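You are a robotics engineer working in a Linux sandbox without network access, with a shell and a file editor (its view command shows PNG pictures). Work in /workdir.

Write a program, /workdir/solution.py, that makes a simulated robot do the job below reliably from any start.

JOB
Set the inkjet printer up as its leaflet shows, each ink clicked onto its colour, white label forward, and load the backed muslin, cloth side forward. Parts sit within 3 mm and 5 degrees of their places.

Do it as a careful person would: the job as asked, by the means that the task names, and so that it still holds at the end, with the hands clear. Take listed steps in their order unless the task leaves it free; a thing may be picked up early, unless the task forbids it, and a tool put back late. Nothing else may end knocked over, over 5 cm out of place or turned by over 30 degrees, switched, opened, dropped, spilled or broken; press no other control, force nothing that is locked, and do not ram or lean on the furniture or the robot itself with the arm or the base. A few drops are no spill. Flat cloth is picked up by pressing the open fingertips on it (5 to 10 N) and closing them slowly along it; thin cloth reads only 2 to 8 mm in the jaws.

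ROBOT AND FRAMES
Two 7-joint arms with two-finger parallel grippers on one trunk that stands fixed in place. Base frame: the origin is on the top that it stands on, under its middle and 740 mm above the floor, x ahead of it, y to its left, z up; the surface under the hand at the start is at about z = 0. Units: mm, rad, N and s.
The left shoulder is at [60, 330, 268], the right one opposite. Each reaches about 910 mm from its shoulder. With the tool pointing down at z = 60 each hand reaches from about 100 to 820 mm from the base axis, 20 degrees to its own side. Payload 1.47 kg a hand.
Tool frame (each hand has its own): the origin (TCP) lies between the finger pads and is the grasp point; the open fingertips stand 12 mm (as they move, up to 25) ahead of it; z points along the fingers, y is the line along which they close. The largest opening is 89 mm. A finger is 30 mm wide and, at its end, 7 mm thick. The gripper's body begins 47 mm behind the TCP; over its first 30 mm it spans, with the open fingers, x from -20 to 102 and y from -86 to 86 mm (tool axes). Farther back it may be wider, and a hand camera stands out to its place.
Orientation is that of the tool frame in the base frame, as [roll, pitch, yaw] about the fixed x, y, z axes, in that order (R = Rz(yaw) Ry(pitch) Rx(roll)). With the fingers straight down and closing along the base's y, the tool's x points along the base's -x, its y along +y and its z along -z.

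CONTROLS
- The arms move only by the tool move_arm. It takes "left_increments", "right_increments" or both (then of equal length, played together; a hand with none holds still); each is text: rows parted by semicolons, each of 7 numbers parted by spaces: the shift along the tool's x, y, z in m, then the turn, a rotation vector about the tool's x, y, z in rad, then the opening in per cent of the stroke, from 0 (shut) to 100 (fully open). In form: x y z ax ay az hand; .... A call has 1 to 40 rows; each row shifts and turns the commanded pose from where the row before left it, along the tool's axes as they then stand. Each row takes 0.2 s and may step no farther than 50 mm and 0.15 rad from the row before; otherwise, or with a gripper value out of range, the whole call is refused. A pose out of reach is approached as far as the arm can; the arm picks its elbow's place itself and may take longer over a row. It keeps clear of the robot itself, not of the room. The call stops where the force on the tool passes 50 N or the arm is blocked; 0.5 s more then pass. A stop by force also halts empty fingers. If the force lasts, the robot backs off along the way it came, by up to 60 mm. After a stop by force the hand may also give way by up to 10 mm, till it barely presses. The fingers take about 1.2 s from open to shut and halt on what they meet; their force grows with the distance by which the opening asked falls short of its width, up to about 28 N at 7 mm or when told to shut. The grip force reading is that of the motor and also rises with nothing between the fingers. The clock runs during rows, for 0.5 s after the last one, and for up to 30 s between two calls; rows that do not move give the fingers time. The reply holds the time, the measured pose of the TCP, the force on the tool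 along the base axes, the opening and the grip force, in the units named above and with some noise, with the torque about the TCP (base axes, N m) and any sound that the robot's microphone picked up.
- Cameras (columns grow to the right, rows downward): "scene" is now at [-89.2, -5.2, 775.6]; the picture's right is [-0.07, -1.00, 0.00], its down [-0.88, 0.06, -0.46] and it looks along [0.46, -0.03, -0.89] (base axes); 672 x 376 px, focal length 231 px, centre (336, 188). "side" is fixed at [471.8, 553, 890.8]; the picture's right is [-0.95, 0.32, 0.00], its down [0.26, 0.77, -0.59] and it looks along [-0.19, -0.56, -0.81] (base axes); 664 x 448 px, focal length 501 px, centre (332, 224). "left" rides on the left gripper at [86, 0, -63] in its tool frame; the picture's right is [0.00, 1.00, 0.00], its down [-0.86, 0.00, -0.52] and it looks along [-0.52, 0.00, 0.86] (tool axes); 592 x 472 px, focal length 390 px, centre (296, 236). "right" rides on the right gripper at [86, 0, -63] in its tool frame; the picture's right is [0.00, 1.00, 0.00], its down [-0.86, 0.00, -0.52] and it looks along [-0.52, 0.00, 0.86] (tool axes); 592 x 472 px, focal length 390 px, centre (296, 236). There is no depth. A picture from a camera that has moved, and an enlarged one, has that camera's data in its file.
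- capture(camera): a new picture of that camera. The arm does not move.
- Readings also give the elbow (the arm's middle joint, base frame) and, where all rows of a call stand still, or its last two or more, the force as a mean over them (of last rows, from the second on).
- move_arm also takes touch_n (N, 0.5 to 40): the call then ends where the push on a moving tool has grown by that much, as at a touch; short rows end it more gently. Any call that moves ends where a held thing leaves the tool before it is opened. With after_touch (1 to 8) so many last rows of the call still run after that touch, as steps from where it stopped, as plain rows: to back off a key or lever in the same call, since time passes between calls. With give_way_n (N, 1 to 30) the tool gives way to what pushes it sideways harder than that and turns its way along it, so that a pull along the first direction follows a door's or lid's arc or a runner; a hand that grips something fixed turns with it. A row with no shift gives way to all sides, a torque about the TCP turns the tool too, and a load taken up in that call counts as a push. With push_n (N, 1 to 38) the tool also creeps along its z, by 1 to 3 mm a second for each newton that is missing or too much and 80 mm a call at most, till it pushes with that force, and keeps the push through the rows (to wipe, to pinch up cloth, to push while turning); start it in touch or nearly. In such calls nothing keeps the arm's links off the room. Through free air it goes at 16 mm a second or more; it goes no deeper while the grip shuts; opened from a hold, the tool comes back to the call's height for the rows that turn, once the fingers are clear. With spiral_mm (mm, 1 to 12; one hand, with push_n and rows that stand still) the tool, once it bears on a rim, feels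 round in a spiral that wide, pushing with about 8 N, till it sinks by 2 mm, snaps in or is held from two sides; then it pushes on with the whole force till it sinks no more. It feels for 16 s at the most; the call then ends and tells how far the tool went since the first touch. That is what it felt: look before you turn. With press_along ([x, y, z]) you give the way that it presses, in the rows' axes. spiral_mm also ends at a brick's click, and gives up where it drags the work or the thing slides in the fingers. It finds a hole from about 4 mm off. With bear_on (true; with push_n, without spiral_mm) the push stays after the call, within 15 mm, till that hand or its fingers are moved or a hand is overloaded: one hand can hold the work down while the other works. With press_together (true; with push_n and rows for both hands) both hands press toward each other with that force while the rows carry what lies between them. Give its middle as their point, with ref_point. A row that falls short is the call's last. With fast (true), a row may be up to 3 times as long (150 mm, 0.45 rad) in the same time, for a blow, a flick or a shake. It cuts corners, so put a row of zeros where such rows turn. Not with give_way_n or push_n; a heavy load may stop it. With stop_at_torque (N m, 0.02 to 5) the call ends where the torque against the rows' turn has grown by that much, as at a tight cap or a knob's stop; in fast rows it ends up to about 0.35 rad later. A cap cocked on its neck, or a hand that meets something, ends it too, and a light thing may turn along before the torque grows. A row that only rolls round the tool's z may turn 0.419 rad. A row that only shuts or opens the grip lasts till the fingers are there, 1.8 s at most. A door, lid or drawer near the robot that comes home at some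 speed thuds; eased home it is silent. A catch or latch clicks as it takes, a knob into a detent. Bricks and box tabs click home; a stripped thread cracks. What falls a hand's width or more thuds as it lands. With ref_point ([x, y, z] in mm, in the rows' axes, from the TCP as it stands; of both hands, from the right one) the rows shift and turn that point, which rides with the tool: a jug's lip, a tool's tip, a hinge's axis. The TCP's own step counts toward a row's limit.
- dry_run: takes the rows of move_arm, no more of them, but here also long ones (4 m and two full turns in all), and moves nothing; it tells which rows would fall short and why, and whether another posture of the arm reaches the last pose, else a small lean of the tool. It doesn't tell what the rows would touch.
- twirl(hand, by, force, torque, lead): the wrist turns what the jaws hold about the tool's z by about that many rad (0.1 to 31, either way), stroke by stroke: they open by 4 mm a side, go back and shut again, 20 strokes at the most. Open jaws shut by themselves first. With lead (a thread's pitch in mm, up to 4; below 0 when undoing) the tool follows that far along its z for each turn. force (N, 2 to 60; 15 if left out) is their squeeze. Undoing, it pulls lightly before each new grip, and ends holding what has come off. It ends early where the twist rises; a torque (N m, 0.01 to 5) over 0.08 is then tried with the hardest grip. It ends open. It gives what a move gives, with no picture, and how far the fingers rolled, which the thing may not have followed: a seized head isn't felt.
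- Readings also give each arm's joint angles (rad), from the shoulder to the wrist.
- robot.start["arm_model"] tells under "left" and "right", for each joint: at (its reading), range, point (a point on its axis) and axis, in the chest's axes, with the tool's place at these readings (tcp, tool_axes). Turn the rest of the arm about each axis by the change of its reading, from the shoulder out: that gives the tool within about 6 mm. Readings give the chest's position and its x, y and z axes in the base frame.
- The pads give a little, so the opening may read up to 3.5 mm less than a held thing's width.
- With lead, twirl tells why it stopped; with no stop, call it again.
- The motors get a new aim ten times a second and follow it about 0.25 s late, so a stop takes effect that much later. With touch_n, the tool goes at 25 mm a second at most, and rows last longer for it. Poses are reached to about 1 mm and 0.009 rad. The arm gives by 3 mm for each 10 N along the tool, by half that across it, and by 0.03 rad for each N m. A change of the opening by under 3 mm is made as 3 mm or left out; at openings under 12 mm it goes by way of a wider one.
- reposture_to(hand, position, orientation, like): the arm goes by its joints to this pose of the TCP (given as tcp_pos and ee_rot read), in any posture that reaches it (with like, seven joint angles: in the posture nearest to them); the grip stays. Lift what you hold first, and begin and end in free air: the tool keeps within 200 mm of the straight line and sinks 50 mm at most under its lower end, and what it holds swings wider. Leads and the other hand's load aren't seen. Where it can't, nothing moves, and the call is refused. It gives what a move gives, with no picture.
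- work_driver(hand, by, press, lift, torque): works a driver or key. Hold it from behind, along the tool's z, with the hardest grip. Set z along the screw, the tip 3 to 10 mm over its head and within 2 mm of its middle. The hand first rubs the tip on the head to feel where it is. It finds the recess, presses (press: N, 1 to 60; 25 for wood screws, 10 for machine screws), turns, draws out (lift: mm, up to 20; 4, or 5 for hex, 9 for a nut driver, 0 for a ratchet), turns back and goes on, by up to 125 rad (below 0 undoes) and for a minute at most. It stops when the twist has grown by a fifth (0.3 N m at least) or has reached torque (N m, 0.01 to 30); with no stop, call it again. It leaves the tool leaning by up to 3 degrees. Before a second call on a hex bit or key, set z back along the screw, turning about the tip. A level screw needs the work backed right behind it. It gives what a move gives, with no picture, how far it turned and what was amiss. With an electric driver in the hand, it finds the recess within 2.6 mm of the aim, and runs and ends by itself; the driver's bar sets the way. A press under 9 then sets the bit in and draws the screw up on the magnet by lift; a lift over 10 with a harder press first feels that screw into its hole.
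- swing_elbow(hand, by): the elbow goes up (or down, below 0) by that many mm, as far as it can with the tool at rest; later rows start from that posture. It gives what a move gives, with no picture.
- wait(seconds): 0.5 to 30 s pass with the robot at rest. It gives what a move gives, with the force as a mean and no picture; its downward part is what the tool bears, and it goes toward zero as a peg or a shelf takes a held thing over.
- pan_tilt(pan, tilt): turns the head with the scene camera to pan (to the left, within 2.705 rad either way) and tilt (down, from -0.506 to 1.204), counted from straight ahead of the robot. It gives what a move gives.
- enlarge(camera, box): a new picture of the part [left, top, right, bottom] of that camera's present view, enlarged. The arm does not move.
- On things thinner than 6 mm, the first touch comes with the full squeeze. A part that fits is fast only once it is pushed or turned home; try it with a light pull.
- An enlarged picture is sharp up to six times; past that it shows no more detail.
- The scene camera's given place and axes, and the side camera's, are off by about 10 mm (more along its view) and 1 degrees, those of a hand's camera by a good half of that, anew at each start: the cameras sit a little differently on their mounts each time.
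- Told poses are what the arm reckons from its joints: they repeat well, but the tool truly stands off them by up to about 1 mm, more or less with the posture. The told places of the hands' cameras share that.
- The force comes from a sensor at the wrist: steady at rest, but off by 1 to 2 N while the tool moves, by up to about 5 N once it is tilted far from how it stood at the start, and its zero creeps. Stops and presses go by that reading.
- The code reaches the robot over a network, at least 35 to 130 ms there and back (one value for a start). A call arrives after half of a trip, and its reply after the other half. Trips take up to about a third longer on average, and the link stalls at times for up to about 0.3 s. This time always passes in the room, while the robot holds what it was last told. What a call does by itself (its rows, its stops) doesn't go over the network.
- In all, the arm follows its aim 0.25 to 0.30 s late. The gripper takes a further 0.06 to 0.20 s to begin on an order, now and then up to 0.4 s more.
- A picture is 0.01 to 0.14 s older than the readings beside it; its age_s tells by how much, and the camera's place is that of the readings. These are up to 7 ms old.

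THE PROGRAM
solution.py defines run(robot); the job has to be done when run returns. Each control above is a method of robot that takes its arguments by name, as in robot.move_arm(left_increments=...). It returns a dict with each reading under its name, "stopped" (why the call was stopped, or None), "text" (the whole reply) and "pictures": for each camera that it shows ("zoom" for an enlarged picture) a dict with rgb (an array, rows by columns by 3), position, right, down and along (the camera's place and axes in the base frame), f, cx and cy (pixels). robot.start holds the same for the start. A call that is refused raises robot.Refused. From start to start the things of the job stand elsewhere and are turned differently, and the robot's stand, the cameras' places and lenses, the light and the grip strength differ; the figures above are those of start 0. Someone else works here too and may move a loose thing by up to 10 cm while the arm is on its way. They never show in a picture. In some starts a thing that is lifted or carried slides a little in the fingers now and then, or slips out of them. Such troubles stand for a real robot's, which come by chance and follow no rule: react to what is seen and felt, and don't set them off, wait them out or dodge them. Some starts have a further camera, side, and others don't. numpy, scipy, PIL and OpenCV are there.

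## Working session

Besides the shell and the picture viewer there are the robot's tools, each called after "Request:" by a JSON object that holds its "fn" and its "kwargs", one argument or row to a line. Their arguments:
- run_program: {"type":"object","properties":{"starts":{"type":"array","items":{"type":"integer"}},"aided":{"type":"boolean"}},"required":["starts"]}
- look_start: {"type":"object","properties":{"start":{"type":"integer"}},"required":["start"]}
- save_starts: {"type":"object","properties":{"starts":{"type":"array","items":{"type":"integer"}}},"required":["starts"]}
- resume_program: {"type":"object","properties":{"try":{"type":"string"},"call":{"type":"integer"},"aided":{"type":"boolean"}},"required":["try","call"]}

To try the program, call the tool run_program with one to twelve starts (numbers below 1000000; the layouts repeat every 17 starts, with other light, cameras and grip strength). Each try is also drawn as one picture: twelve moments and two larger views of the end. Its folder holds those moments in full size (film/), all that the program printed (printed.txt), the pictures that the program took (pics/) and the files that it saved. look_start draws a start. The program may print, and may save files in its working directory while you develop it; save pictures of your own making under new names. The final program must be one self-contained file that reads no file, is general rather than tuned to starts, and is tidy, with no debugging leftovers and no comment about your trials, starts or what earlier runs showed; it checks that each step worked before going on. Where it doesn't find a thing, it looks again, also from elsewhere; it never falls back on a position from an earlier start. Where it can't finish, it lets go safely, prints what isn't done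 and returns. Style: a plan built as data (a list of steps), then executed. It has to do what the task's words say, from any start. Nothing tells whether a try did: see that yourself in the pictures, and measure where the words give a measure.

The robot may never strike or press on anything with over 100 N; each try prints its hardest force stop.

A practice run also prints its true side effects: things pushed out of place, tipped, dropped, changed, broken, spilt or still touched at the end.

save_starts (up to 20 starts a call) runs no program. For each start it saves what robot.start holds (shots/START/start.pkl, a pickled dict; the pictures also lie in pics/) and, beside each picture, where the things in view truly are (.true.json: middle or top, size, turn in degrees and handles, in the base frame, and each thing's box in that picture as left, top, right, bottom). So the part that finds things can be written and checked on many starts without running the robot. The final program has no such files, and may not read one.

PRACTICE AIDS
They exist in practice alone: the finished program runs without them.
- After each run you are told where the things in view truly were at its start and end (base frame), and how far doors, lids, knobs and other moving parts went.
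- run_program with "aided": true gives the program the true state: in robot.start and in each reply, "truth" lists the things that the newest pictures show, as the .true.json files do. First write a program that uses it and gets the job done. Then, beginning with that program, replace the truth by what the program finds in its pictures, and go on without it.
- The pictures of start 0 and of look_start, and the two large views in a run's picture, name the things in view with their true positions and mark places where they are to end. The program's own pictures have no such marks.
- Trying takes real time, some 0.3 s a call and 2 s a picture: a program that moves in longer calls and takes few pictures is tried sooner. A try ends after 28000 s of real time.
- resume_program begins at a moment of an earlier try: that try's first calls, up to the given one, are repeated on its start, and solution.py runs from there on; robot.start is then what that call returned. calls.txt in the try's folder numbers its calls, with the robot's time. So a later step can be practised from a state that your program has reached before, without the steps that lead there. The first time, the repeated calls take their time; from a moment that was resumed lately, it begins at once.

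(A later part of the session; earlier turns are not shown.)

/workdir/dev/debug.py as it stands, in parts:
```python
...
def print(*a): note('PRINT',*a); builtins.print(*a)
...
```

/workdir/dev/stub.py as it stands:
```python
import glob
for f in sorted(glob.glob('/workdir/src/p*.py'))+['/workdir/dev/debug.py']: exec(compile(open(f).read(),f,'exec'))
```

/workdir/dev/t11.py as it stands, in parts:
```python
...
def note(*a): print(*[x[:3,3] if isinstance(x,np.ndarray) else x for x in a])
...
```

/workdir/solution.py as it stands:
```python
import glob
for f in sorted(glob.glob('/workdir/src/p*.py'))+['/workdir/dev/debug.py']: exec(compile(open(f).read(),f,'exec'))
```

```bash
cd /workdir; cat src/p6* src/p7*; cat dev/debug.py; cat dev/lg.sh dev/o.py dev/ed.py
```

```text
# ---------------------------------------------------------------- hands

SWING_ROOM, HOVER = 25.0, 70.0
APPROACH, RELEASE = 8.0, 4.5


class Refusal(Trouble):
    """The robot would not make a move."""


class Hand:
    """One arm with its gripper and camera, and what it holds."""

    def __init__(self, robot, name, scene):
        self.robot, self.name, self.scene = robot, name, scene
        self.arm = Arm(robot.start, name)
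        self.reading = robot.start
        self.camera = Camera(inverse(self.pose) @ camera_frame(robot.start['pictures'][name]))
        self.opening = self.gap
        self.held = self.hold = self.grip = self.source = self.other = None

    @property
    def pose(self):
        result = shift(*self.reading[self.name + '_tcp_pos'])
        result[:3, :3] = Rotation.from_euler('xyz', self.reading[self.name + '_ee_rot']).as_matrix()
        return result

    @property
    def joints(self):
        return np.array(self.reading[self.name + '_joint angles'])

    @property
    def gap(self):
        return self.reading[self.name + '_finger_gap']

    def boxes(self):
        gripper = (finger_boxes(self.gap) + palm_boxes(self.gap)).at(self.pose)
        links = self.arm.link_boxes(self.joints[None])
        return gripper + Boxes(links.frames[0], links.halves)

    def surroundings(self, without=()):
        return self.scene.solids([self.held, *without]) + self.other.boxes() + self.other.arm.column

    def room(self, joints, gap, obstacles, load=NOTHING):
        """The least clearance of the arm, its gripper and a load, in each of the postures."""
        gripper = (finger_boxes(gap) + palm_boxes(gap) + load).at(self.arm.tool_poses(joints))
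        return np.minimum.reduce([gripper.clearance(obstacles + self.arm.column),
                                  self.arm.link_boxes(joints).clearance(obstacles),
                                  self.arm.link_boxes(joints, 2).clearance(self.arm.column)])

    def _load(self):
        return self.held.shape.solid.at(self.hold) if self.held else NOTHING

    def _order(self, control, **arguments):
        try:
            self.reading = getattr(self.robot, control)(**arguments)
        except self.robot.Refused as refusal:
            raise Refusal(f'the {self.name} arm refused a move: {refusal}') from None
        if self.held:
            self.held.pose = self.pose @ self.hold
            if not self.feels(self.grip):
                thing, self.held = self.held, None
                thing.lose()
                raise Trouble(f'the {thing.name} slipped out of the fingers')
        return self.reading

    def feels(self, grip):
        """Whether the shut fingers stand as far apart as this grip should hold them."""
        return max(grip.width - 4.5, 0.5 * grip.width) < self.gap < grip.width + 4.5

    def take(self, thing, grip):
        """Shut the fingers on a thing, which centres it between them and squares it to their pads."""
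        self.open_to(0)
        self.stay(2)
        if not self.feels(grip):
            self.open_to(max(grip.opening(APPROACH), self.gap + 6))
            return False
        askew = untwist(inverse(self.pose) @ thing.pose @ grip.pose) * [1, 0, 1, 0, 1, 0]
        self.held, self.grip, self.source, self.hold = thing, grip, thing.pose, twist(askew) @ inverse(grip.pose)
        return True

    def let_go(self):
        self.held.inspected, self.held = False, None
        self.open_to(self.grip.opening(RELEASE))
        self.stay(2)

    def _through(self, poses):
        """The rows that lead through the poses."""
        moves = [untwist(inverse(before) @ pose) for before, pose in zip([self.pose, *poses], poses)]
        return self._text(np.array(moves) / [1000, 1000, 1000, 1, 1, 1])

    def _rows(self, goal, step):
        """The rows of a straight line, about a step long each."""
        motion = untwist(inverse(self.pose) @ goal)
        count = max(1, math.ceil(np.linalg.norm(motion[:3]) / step), math.ceil(np.linalg.norm(motion[3:]) / 0.1))
        return self._through([self.pose @ twist(share * motion) for share in np.linspace(0, 1, min(count, 40) + 1)[1:]])

    def _text(self, rows):
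        share = 100 * min(self.opening / FULL_GAP, 1)
        return {self.name + '_increments': ';'.join(' '.join(f'{v:.6f}' for v in (*row, share)) for row in rows)}

    def stay(self, rows=1, **guards):
        return self._order('move_arm', **self._text(np.zeros((rows, 6))), **guards)

    def open_to(self, gap):
        if abs(gap - self.opening) > 0.1:
            self.opening = gap
            self.stay()

    def glide(self, goal, step=35.0):
        """Move in a straight line through free air."""
        stopped = self._order('move_arm', **self._rows(goal, step))['stopped']
        if not stopped and apart(self.pose, goal)[0] > 4:
            self._order('move_arm', **self._rows(goal, step))
        self._check_arrival(goal)

    def rise(self, height=HOVER):
        self.glide(shift(z=height) @ self.pose, 15.0)

    def align(self, goal):
        """Go to a pose nearby, and correct what the arm leaves of the way."""
        for _ in range(4):
            distance, angle = apart(self.pose, goal)
            if distance > 0.25 or angle > 0.12:
                self.glide(goal, 15.0)

    def feel_to(self, goal, force=6.0, step=2.0):
        """Move slowly in a straight line; tell whether a touch ended the move."""
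        return bool(self._order('move_arm', **self._rows(goal, step), touch_n=force)['stopped'])

    def can_glide(self, goal):
        return 'would fall short: row' not in self.robot.dry_run(**self._rows(goal, 35.0))['text']

    def _check_arrival(self, goal):
        distance, angle = apart(self.pose, goal)
        if distance > 6 or angle > 3:
            raise Trouble(f'the {self.name} hand fell short: {self.reading["stopped"]}')

    def _swing(self, begin, end):
        """Go from posture to posture, in parts where the tool would stray far from a straight line."""
        poses = self.arm.tool_poses(np.linspace(begin, end, 9))
        places = poses[:, :3, 3]
        strays = np.linalg.norm(places - np.linspace(places[0], places[-1], 9), axis=1).max()
        if strays > 140 or places[:, 2].min() < places[[0, -1], 2].min() - 30:
            self._swing(begin, (begin + end) / 2)
            self._swing((begin + end) / 2, end)
        elif np.abs(end - begin).max() > 0.003:
            try:
                self._order('reposture_to', hand=self.name, position=places[-1].tolist(), like=end.tolist(),
                            orientation=Rotation.from_matrix(poses[-1, :3, :3]).as_euler('xyz').tolist())
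            except Refusal:
                note('refused swing', begin.round(2).tolist(), end.round(2).tolist(), places[0], places[-1])
                poses = self.arm.tool_poses(np.linspace(begin, end, int(np.abs(end - begin).sum() / 0.08) + 2))
                for first in range(1, len(poses), 40):
                    self._order('move_arm', **self._through(poses[first:first + 40]))
                    self._check_arrival(poses[first:first + 40][-1])
            self._check_arrival(poses[-1])

    def _ladder(self, joints, obstacles):
        """The posture, and those straight above it that can be reached without coming nearer to anything."""
        heights = np.arange(0, 281, 20)
        poses = np.array([shift(z=z) for z in heights]) @ self.arm.tool_poses(joints[None])
        postures, reached = self.arm.solve(poses, np.tile(joints, (len(poses), 1)))
        postures[0] = joints
        room = self.room(postures, self.gap, obstacles, self._load())
        smooth = np.abs(np.diff(postures, axis=0, prepend=postures[:1])).max(1) < 0.6
        usable = np.logical_and.accumulate(reached & smooth & (room >= min(room[0], 10) - 2))
        return [(heights[k], poses[k], postures[k], room[k]) for k in (0, 2, 5, 9, 14) if usable[k] or k == 0]

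    def _route(self, begin, end):
        """The lowest clear way between two postures, as the rungs above them that a swing can join."""
        obstacles = self.surroundings()
        pairs = itertools.product(self._ladder(begin, obstacles), self._ladder(end, obstacles))
        pairs = sorted(pairs, key=lambda pair: pair[0][0] + pair[1][0])
        for least in (SWING_ROOM, 10, -math.inf):
            for first, last in pairs:
                needed = min(SWING_ROOM, first[3], last[3])
                count = int(np.abs(last[2] - first[2]).max() / 0.05) + 3
                if needed >= least and self.room(np.linspace(first[2], last[2], count), self.gap, obstacles,
                                                 self._load()).min() >= needed - 1:
                    return first, last
        return None

    def travel(self, goal, joints=None):
        """Carry the hand to a pose, clear of all that is known."""
        if joints is None:
            (joints,), (reached,) = self.arm.solve(goal[None])
            if not reached:
                raise Trouble(f'the {self.name} hand cannot reach there')
        for stops in ([joints], [self._high_posture(0), joints]):
            routes = [self._route(begin, end) for begin, end in zip([self.joints] + stops, stops)]
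            if all(routes):
                break
        else:
            raise Trouble(f'the {self.name} hand has no clear way')
        for (first, last), stop in zip(routes, stops):
            if first[0]:
                self.glide(first[1])
            self._swing(self.joints, last[2])
            self._order('wait', seconds=0.5)
            if last[0]:
                self.glide(self.arm.tool_poses(stop[None])[0])

    def hover(self, goal):
        """Travel to above a tool pose, in a posture from which the arm can come straight down to it."""
        above = shift(z=HOVER) @ goal
        joints, reached = self.arm.solve(above[None], self.arm.solve(goal[None])[0])
        self.travel(above, joints[0] if reached[0] else None)
        self.align(above)

    def costs(self, tools, grips, margin, obstacles):
        """How risky it is to come down to each tool pose with its grip; infinite where that cannot be done."""
        costs, widths = np.full(len(tools), math.inf), np.array([grip.width for grip in grips])
        lifts = np.array([shift(z=z) for z in (0, 4, 16, 30, 50, HOVER)])[:, None]
        for grip in {grip.width: grip for grip in grips}.values():
            chosen = np.flatnonzero((widths == grip.width) & (tools[:, 2, 2] < -0.4))
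            gripper = finger_boxes(grip.opening(margin)) + finger_boxes(grip.width) + palm_boxes(grip.opening(margin))
            chosen = chosen[gripper.at(tools[chosen]).clearance(obstacles, 2) > 1.2]
            if not len(chosen):
                continue
            poses = lifts @ tools[chosen]
            room = gripper.at(poses).clearance(obstacles, 7)
            low, reached = self.arm.solve(poses[0])
            high, follows = self.arm.solve(poses[-1], low)
            usable = reached & follows & (room.min(0) > 1.2) & (np.abs(high - low).max(1) < 1)
            squeeze = np.maximum(0, 22 - gripper.at(poses).clearance(self.arm.column).min(0))
            usable &= squeeze < 14
            for joints in (low, high):
                usable &= self.arm.link_boxes(joints).clearance(obstacles) > 10
                usable &= self.arm.link_boxes(joints, 2).clearance(self.arm.column) > 10
            cost = self.arm.strain(low) + self.arm.strain(high) + 0.5 * (7 - room[1:].min(0)) + 3 * (1 + poses[0, :, 2, 2])
            costs[chosen[usable]] = (cost + 0.4 * squeeze)[usable]
        return costs

    def _high_posture(self, bearing):
        heading = turn('z', bearing * np.sign(self.arm.foot[1]))
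        goal = shift(*self.arm.foot) @ heading @ shift(230, 0, 400) @ turn('z', 180) @ DOWN
        return self.arm.solve(goal[None])[0][0]

    def park(self, bearings=(45, 30, 15, 0)):
        """Get out of the way: high up, and turned as far outward as the room allows."""
        postures = np.array([self._high_posture(bearing) for bearing in bearings])
        clear = self.room(postures, FULL_GAP, self.surroundings()) >= SWING_ROOM
        joints = postures[clear.argmax() if clear.any() else -1]
        if np.abs(joints - self.joints).max() > 0.2:
            self.travel(self.arm.tool_poses(joints[None])[0], joints)

    def viewpoints(self, target, distance, tilts):
        """The clear places from which the camera looks at a point: tool poses, postures and their effort."""
        aims = [shift(*target) @ turn('z', yaw) @ turn('y', -tilt) @ turn('z', 90) @ turn('x', 180) @ shift(z=-distance)
                for yaw in range(0, 360, 15) for tilt in tilts]
        poses = np.array(aims) @ inverse(self.camera.seat)
        joints, reached = self.arm.solve(poses)
        clear = reached & (self.room(joints, self.gap, self.surroundings(), self._load()) >= SWING_ROOM)
        poses, joints = poses[clear], joints[clear]
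        return poses, joints, self.arm.strain(joints) + 0.15 * np.abs(joints - self.joints).max(1, initial=0)

    def look(self, target, distance, tilts, merit, zoom=1.0):
        """Take a picture of a point from the clear viewpoint whose eye has most merit; None without one."""
        if not self.held:
            self.open_to(FULL_GAP)
        for farther in (1, 1.25, 1.6):
            poses, joints, effort = self.viewpoints(target, distance * farther, tilts)
            merits = np.array([merit(frame[:3, 3]) for frame in poses @ self.camera.seat]) - effort
            for k in np.argsort(-merits)[:3]:
                try:
                    self.travel(poses[k], joints[k])
                except Trouble:
                    continue
                return self.snap(zoom * farther if zoom > 1 else 1)
        return None

    def snap(self, zoom=1.0):
        if zoom > 1:
            size = np.array(self.robot.start['pictures'][self.name]['rgb'].shape[1::-1])
            box = np.r_[size * (1 - 1 / zoom), size * (1 + 1 / zoom)] / 2
            data = self.robot.enlarge(camera=self.name, box=[int(v) for v in box])['pictures']['zoom']
        else:
            data = self.robot.capture(camera=self.name)['pictures'][self.name]
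        palm = palm_boxes(self.gap)
        gripper = finger_boxes(self.gap).grown(0.8) + Boxes(palm.frames[:-1], palm.halves[:-1])
        return Picture(data, self.camera, gripper.at(self.pose) + self.other.boxes() + self.arm.column)


# ---------------------------------------------------------------- looking

SURVEY = {'left': [(330, 480, 0), (330, 310, -40), (330, 150, 30), (280, 0, 0)],
          'right': [(330, -350, 0), (330, -170, -20), (330, 30, 0), (170, -130, 0)]}
PRINTER_VIEWS = ((-85, 20), (0, 10), (85, 20), (130, 35))


def bearing(origin, point):
    return math.degrees(math.atan2(point[1] - origin[1], point[0] - origin[0]))


def angle_between(first, second):
    return abs((first - second + 180) % 360 - 180)


class Observer:
    """Looks about with the hand cameras and keeps the scene up to date."""

    def __init__(self, scene, hands):
        self.scene, self.hands = scene, hands

    def hands_for(self, place):
        return sorted(self.hands.values(), key=lambda hand: np.linalg.norm(hand.arm.foot - place))

    def overview(self, hand, target, side, distance=480, tilts=(10, 20)):
        """A wide picture of a point, from the side that lies so many degrees round from straight beyond it."""
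        wanted = bearing(hand.arm.foot, target) + side
        hand.other.park()
        picture = hand.look(target, distance, tilts, lambda eye: -angle_between(bearing(target, eye), wanted) / 45)
        return [picture] if picture else []

    def survey(self, side=0):
        """Wide pictures of the trays and of the printer between them."""
        return [picture for name, views in SURVEY.items() for x, y, turned in views
                for picture in self.overview(self.hands[name], (x, y, 0), turned + side)]

    def survey_parts(self, side=0):
        """Wide pictures of what lies about the right tray and about the right arm's foot."""
        hand = self.hands['right']
        x, y = min((tray.pose[:2, 3] for tray in self.scene.trays), key=lambda place: place[1])
        targets = [(x - 40, y, 0), (x - 60, y - 160, 0), (x - 190, y - 150, 0), (x - 190, y + 20, 0)]
        return [picture for target in targets for picture in self.overview(hand, target, side, 400)]

    def calibrate_on_printer(self, hand, pictures):
        """Find the printer, and from several pictures of it how this hand's camera sits."""
        own, printer = [picture for picture in pictures if picture.camera is hand.camera], self.scene.printer
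        pose = printer.pose
        if pose is None:
            pose = max((glimpse_printer(picture, WORKTOP) for picture in own), key=lambda pair: pair[0])[1]
        if pose is None:
            return False
        close = [picture for side, tilt in PRINTER_VIEWS
                 for picture in self.overview(hand, (*pose[:2, 3], 80), side, 330, (tilt,))]
        pictures += close
        pose = calibrate(own + close, around(pose[:3, 3], 260))
        printer.pose = printer.pose if pose is None else pose
        return pose is not None

    def calibrate_close_by(self, hand, pictures):
        """Sharpen a camera's calibration with pictures from low over the printer, turning only the wrist."""
        printer, own = self.scene.printer, [picture for picture in pictures if picture.camera is hand.camera]
        joints = hand.arm.solve((shift(*carry(printer.pose, (0, -17, 160))) @ DOWN)[None])[0]
        hand.other.park()
        for joints[0, 6] in (-2.35, -0.8, 0.8, 2.35):
            with contextlib.suppress(Trouble):
                hand.travel(hand.arm.tool_poses(joints)[0], joints[0])
                own.append(hand.snap())
        note('camera', hand.name, untwist(hand.camera.offset))
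        printer.pose = upright(fit(PRINTER, printer.pose, own, self.scene.bodies([printer]), (3, 3, 1e-3, 1e-4, 1e-4, 0.02),
                                   reaches=(3, 2, 1.5, 1), camera=hand.camera), 0)
        note('camera', printer, printer.pose, untwist(hand.camera.offset), *own[-4:])

    def explore(self):
        """Find the printer, the trays, the things of the job and whatever stands in the way."""
        scene, pictures, uncalibrated = self.scene, [], [self.hands['left'], self.hands['right']]
        self.hands['left'].park((30,))
        for side in (0, 50, -50):
            pictures += self.survey(side)
            uncalibrated = [hand for hand in uncalibrated if not self.calibrate_on_printer(hand, pictures)]
            if not uncalibrated and scene.map_trays(pictures):
                break
        else:
            raise Trouble('the printer and its trays were not found')
        scene.keep_out, zones = scene.keep_out + UNEXPLORED, scene.keep_out
        pictures += self.survey_parts()
        scene.spot(pictures, WORKTOP)
        scene.map_shirt(pictures)
        scene.map_holders()
        scene.keep_out = zones
        for hand in self.hands.values():
            self.calibrate_close_by(hand, pictures)

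    def _close_up(self, thing, pictures, unseen_ways):
        """Another picture of a thing: unobstructed, from a new side, and showing marks not seen so far."""
        shape, middle = thing.shape, thing.pose[:3, 3]
        others = self.scene.bodies([thing])
        outline = carry(thing.pose, shape.edges(np.array([0, 0, 1e3]))[0][::4])
        patches = [(points, thing.pose @ way, others + shape.solid.at(thing.pose @ way))
                   for way in unseen_ways for mark in shape.marks for points in mark[:2]]
        patches = [(points, pose, bodies) for points, pose, bodies in patches
                   if np.isnan(patch_colours(points, pose, pictures, bodies)).all()]

        def merit(eye, screens):
            novelty = min([100] + [angle_between(bearing(middle, eye), bearing(middle, p.eye)) for p in pictures])
            shown = [len(shown_part(points, pose, eye, screens + bodies)) > 0 for points, pose, bodies in patches]
            return novelty / 40 - 4 * (others + screens).hide(outline, eye).mean() + 3 * sum(shown) / max(len(shown), 1)

        distance = 215 + 0.85 * shape.radius
        for hand in self.hands_for(middle):
            hand.other.park()
            picture = hand.look(middle, distance, (10, 22, 34, 46), lambda eye: merit(eye, hand.arm.column),
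                                min(1.8, max(1.0, 0.42 * distance / shape.radius)))
            if picture:
                return picture
        return None

    def inspect(self, thing):
        """Look at a thing from close by until its pose is sure and its marks are read; False if it is not there."""
        shape, pictures, unseen = thing.shape, [], thing.shape.ways
        if thing.oriented:
            unseen = unseen[:1]
        for _ in range(5):
            picture = self._close_up(thing, pictures, unseen)
            pictures += [picture] if picture else []
            if not pictures:
                break
            score, pose = self.scene.best_fit(thing, thing.pose, pictures)
            note('view', thing, pose, score, pictures[-1])
            if score > CONFIRMED and len(pictures) > 1:
                thing.pose = pose
                unseen = self._read_marks(thing, pictures)
                if not unseen:
                    break
            elif len(pictures) > 2:
                break
        if len(pictures) < 2 or score <= CONFIRMED or not self.scene.fits_in(thing, pose):
            thing.lose()
            return False
        thing.pose, thing.inspected = self.scene.refine(thing, thing.pose, pictures)[1], True
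        note('inspected', thing, thing.pose, score)
        return True

    def _read_marks(self, thing, pictures):
        """Turn a thing's pose the way that its marks say; give the ways that are still worth a look."""
        shape, bodies, pose = thing.shape, self.scene.bodies([thing]), thing.pose
        if not shape.marks:
            thing.oriented = True
            return []
        strengths = np.array([mark_strength(shape, pose @ way, pictures, bodies) for way in shape.ways])
        best = 0 if thing.oriented and strengths[0] > 0.25 else np.nan_to_num(strengths, nan=0.2).argmax()
        thing.pose, thing.oriented, thing.tint = pose @ shape.ways[best], bool(strengths[best] > 0.25), None
        note('marks', strengths)
        if thing.oriented and shape is CARTRIDGE:
            bodies += thing.solid
            tints = patch_colours(BESIDE_LABEL, thing.pose, pictures, bodies) - patch_colours(LABEL, thing.pose, pictures, bodies)
            thing.tint = np.exp(tints[np.nanargmin(tints.sum(1))])
        if strengths[best] > 0.38:
            return []
        return [inverse(shape.ways[best]) @ way for way, strength in zip(shape.ways, strengths)
                if math.isnan(strength) and (pose @ way)[2, 2] > -0.7]

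    def locate(self, thing):
        """Make sure of a thing's pose. If it is not where it was, search there and then everywhere."""
        if thing.pose is not None and self.inspect(thing):
            return
        place, refuted = thing.last_place, []
        for side in (None, 40, -40):
            if side is not None:
                pictures, area = self.survey(side) + self.survey_parts(side), WORKTOP
            elif place is not None:
                hand, area = self.hands_for(place)[0], around(place, 190)
                pictures = [p for turned in (-90, 0, 90) for p in self.overview(hand, (*place[:2], 20), turned, 380, (10, 20, 30))]
            else:
                continue
            for _ in range(3):
                self.scene.spot(pictures, area, refuted, place is not None)
                if thing.pose is None:
                    break
                if self.inspect(thing):
                    return
                refuted.append(thing.last_place)
        raise Trouble(f'the {thing.name} was not found')
# development wrapper: logs notes, saves overlays and snapshots; executed after the sources
import pickle,os,time,builtins,traceback
np.set_printoptions(suppress=True,precision=2,linewidth=200)
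_log=open('log.txt','w',buffering=1); _S=dict(calls=0,t=0,truth={},n=0,job=None,snap=0)
def _fmt(a):
    if isinstance(a,Thing): return a.name
    if isinstance(a,(float,np.floating)): return f'{a:.2f}'
    if isinstance(a,np.ndarray) and a.shape==(4,4):
        return f"({a[0,3]:.1f},{a[1,3]:.1f},{a[2,3]:.1f}|{math.degrees(math.atan2(a[1,0],a[0,0])):.0f}/{math.degrees(math.acos(np.clip(a[2,2],-1,1))):.0f})"
    if isinstance(a,np.ndarray) and a.shape==(6,): return '[%.1f %.1f %.1f|%.1f %.1f %.1f]'%(*a[:3],*np.degrees(a[3:]))
    return ' '.join(str(a).split())
def note(*a):
    out=[]
    for x in a:
        if isinstance(x,Picture):
            _S['n']+=1; im=(255*(x.rgb[...,::-1]/255.)**.7).astype(np.uint8).copy(); th,P=a[1],a[2]
            for u in x.project(carry(P,visible_edges(th.outline,P,x,_S['job'].scene.bodies([th]))[0])): cv2.circle(im,tuple(int(round(v*16)) for v in u),16,(0,255,0),-1,cv2.LINE_AA,4)
            cv2.imwrite(f"o{_S['n']:03d}.jpg",im); out.append(f"o{_S['n']}")
        else: out.append(_fmt(x))
    if len(a)>2 and isinstance(a[1],Thing) and _S['truth']:
        c=min(_S['truth'].values(),key=lambda t:np.linalg.norm(a[2][:3,3]-t['centre'])); out.append(f"~{c['name'][:6]}{_fmt(a[2][:3,3]-c['centre'])}")
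    _log.write(f"{_S['calls']} {_S['t']:.0f}s "+' '.join(out)+'\n')
def print(*a): note('PRINT',*a); builtins.print(*a)
class _Proxy:
    def __init__(s,r): s._r=r; s.start=r.start; s.Refused=r.Refused
    def __getattr__(s,n):
        f=getattr(s._r,n)
        def g(**k):
            _S['calls']+=1
            try: o=f(**k)
            except s.Refused as e: _S['calls']-=1; note('REFUSED',n,str(e)[:200]); raise
            _S['t']=o.get('time_s',_S['t'])
            for t in o.get('truth') or []: _S['truth'][t['name']]=t
            if o.get('stopped') and 'touch_n' not in k or o.get('heard'): note('EVENT',n,o.get('stopped'),o.get('heard'))
            return o
        return g
_run=run; _Job=Job
class Job(_Job):
    def __init__(s,robot): _Job.__init__(s,robot); _S['job']=s
    def advance(s,step):
        st=dict(things=[dict(t.__dict__,shape=None) for t in s.scene.things],printer=s.scene.printer.pose,trays=[t.pose for t in s.scene.trays],
                keep=(s.scene.keep_out.frames,s.scene.keep_out.halves),fit=(s.scene.fittings.frames,s.scene.fittings.halves),undone=[p.name for p in s.undone],
                cams={n:(h.camera.seat,h.camera.offset,h.opening) for n,h in s.hands.items()},start=_S['start'])
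        pickle.dump(st,open(f"state{_S['calls']}.pkl",'wb')); note('STATE',step.name)
        return _Job.advance(s,step)
def _restore(job,st):
    for t,d in zip(job.scene.things,st['things']): 
        t.__dict__.update(d,shape=t.shape)
        if d.get('seated') and t.seat is None:
            p=min((p for p in PLAN if p.shape is t.shape),key=lambda p:apart(st['printer']@shift(*(p.seat if not p.ink else np.add(p.seat,(-35,-36,48)))),t.pose)[0])
            t.seat=min((shift(*(p.seat if not p.ink else np.add(p.seat,(-35,-36,48))))@e for e in p.ends),key=lambda s:apart(st['printer']@s,t.pose)[1])
    sc=job.scene; sc.printer.pose=st['printer']; sc.trays=[Thing('tray',TRAY,p) for p in st['trays']]; sc.keep_out=Boxes(*st['keep']); sc.fittings=Boxes(*st['fit'])
    job.undone=[p for p in PLAN if p.name in st['undone']]
    for n,h in job.hands.items(): h.camera.seat,h.camera.offset,h.opening=st['cams'][n]
def run(robot):
    r=_Proxy(robot); t0=time.process_time()
    try:
        if 'arm_model' in robot.start and robot.start['time_s']<1:
            _S['start']={k:v for k,v in robot.start.items() if k!='pictures'}; _S['start']['pictures']={h:dict(robot.start['pictures'][h],rgb=np.zeros((472,592,3),np.uint8)[:,:,:0]) for h in HANDS}
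            _run(r)
        else:
            K=os.getcwd().split('start')[-1].split('_')[0]; path=[p for p in open('/workdir/dev/resume.txt').read().split() if f'start{K}' in p][-1]
            st=pickle.load(open(path,'rb')); _S['start']=st['start']; _S['calls']=int(path.split('state')[-1][:-4]); r.start=st['start']; job=Job(r); _restore(job,st)
            for h in job.hands.values(): h.reading=robot.start
            if os.path.exists('/workdir/dev/hook.py'): exec(open('/workdir/dev/hook.py').read(),globals(),dict(job=job,robot=r))
            try:
                for _,steps in itertools.groupby(list(job.undone),key=lambda step:step.number): job.work_through(list(steps))
            except Trouble as e: print('Stopped:',e)
            job.finish(); print('undone',[p.name for p in job.undone])
    except Exception: note('CRASH'); _log.write(traceback.format_exc()); builtins.print('CRASH',traceback.format_exc()[-300:])
    note('END cpu',time.process_time()-t0)
# usage: lg.sh dir [n]  - compact log
grep -v " view \|marks\|inspected\|STATE" $1/log.txt | sed 's/ink cartridge/ink/; s/  */ /g; s/EVENT move_arm//; s/the commanded pose is now the measured one//' | cut -c1-${3:-150} | sed -n "${2:-1,60}p"
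import sys,cv2,numpy as np
d=sys.argv[1]; ims=[cv2.imread(f'/workdir/runs/{d}/o{int(n):03d}.jpg') for n in sys.argv[3:]]; s=float(sys.argv[2])
ims=[cv2.resize(i,(int(592*s),int(472*s)),interpolation=cv2.INTER_AREA) for i in ims]; c=max(1,min(len(ims),int(1250//(592*s))))
while len(ims)%c: ims.append(ims[0]*0)
cv2.imwrite('/workdir/view/m.png',np.vstack([np.hstack(ims[k:k+c]) for k in range(0,len(ims),c)]))
def sub(f,a,b,n=1):
    import glob; f=glob.glob(f'/workdir/src/p{f}_*')[0] if isinstance(f,int) else f
    s=open(f).read(); assert s.count(a)>=1,(f,a); open(f,'w').write(s.replace(a,b) if n==0 else s.replace(a,b,n))
def between(f,a,b,new):
    import glob; f=glob.glob(f'/workdir/src/p{f}_*')[0] if isinstance(f,int) else f
    s=open(f).read(); i=s.index(a); j=s.index(b,i) if b else len(s); open(f,'w').write(s[:i]+new+s[j:])
```

```bash
cd /workdir; cat > dev/build.py <<'EOF'
import glob,re,sys
text=''.join(open(f).read() for f in sorted(glob.glob('/workdir/src/p*.py')))
text=''.join(l for l in text.splitlines(True) if not l.strip().startswith('note('))
compile(text,'solution.py','exec')
open(sys.argv[1] if len(sys.argv)>1 else '/workdir/solution.py','w').write(text)
print(len(text.splitlines()),'lines; longest',max(map(len,text.splitlines())))
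EOF
python3 dev/build.py /tmp/sol.py; python3 -m pyflakes /tmp/sol.py 2>&1 | head; ls dev/hook.py; cp dev/stub.py solution.py
```

```text
1805 lines; longest 141
python3.13: No module named pyflakes
ls: cannot access 'dev/hook.py': No such file or directory
```

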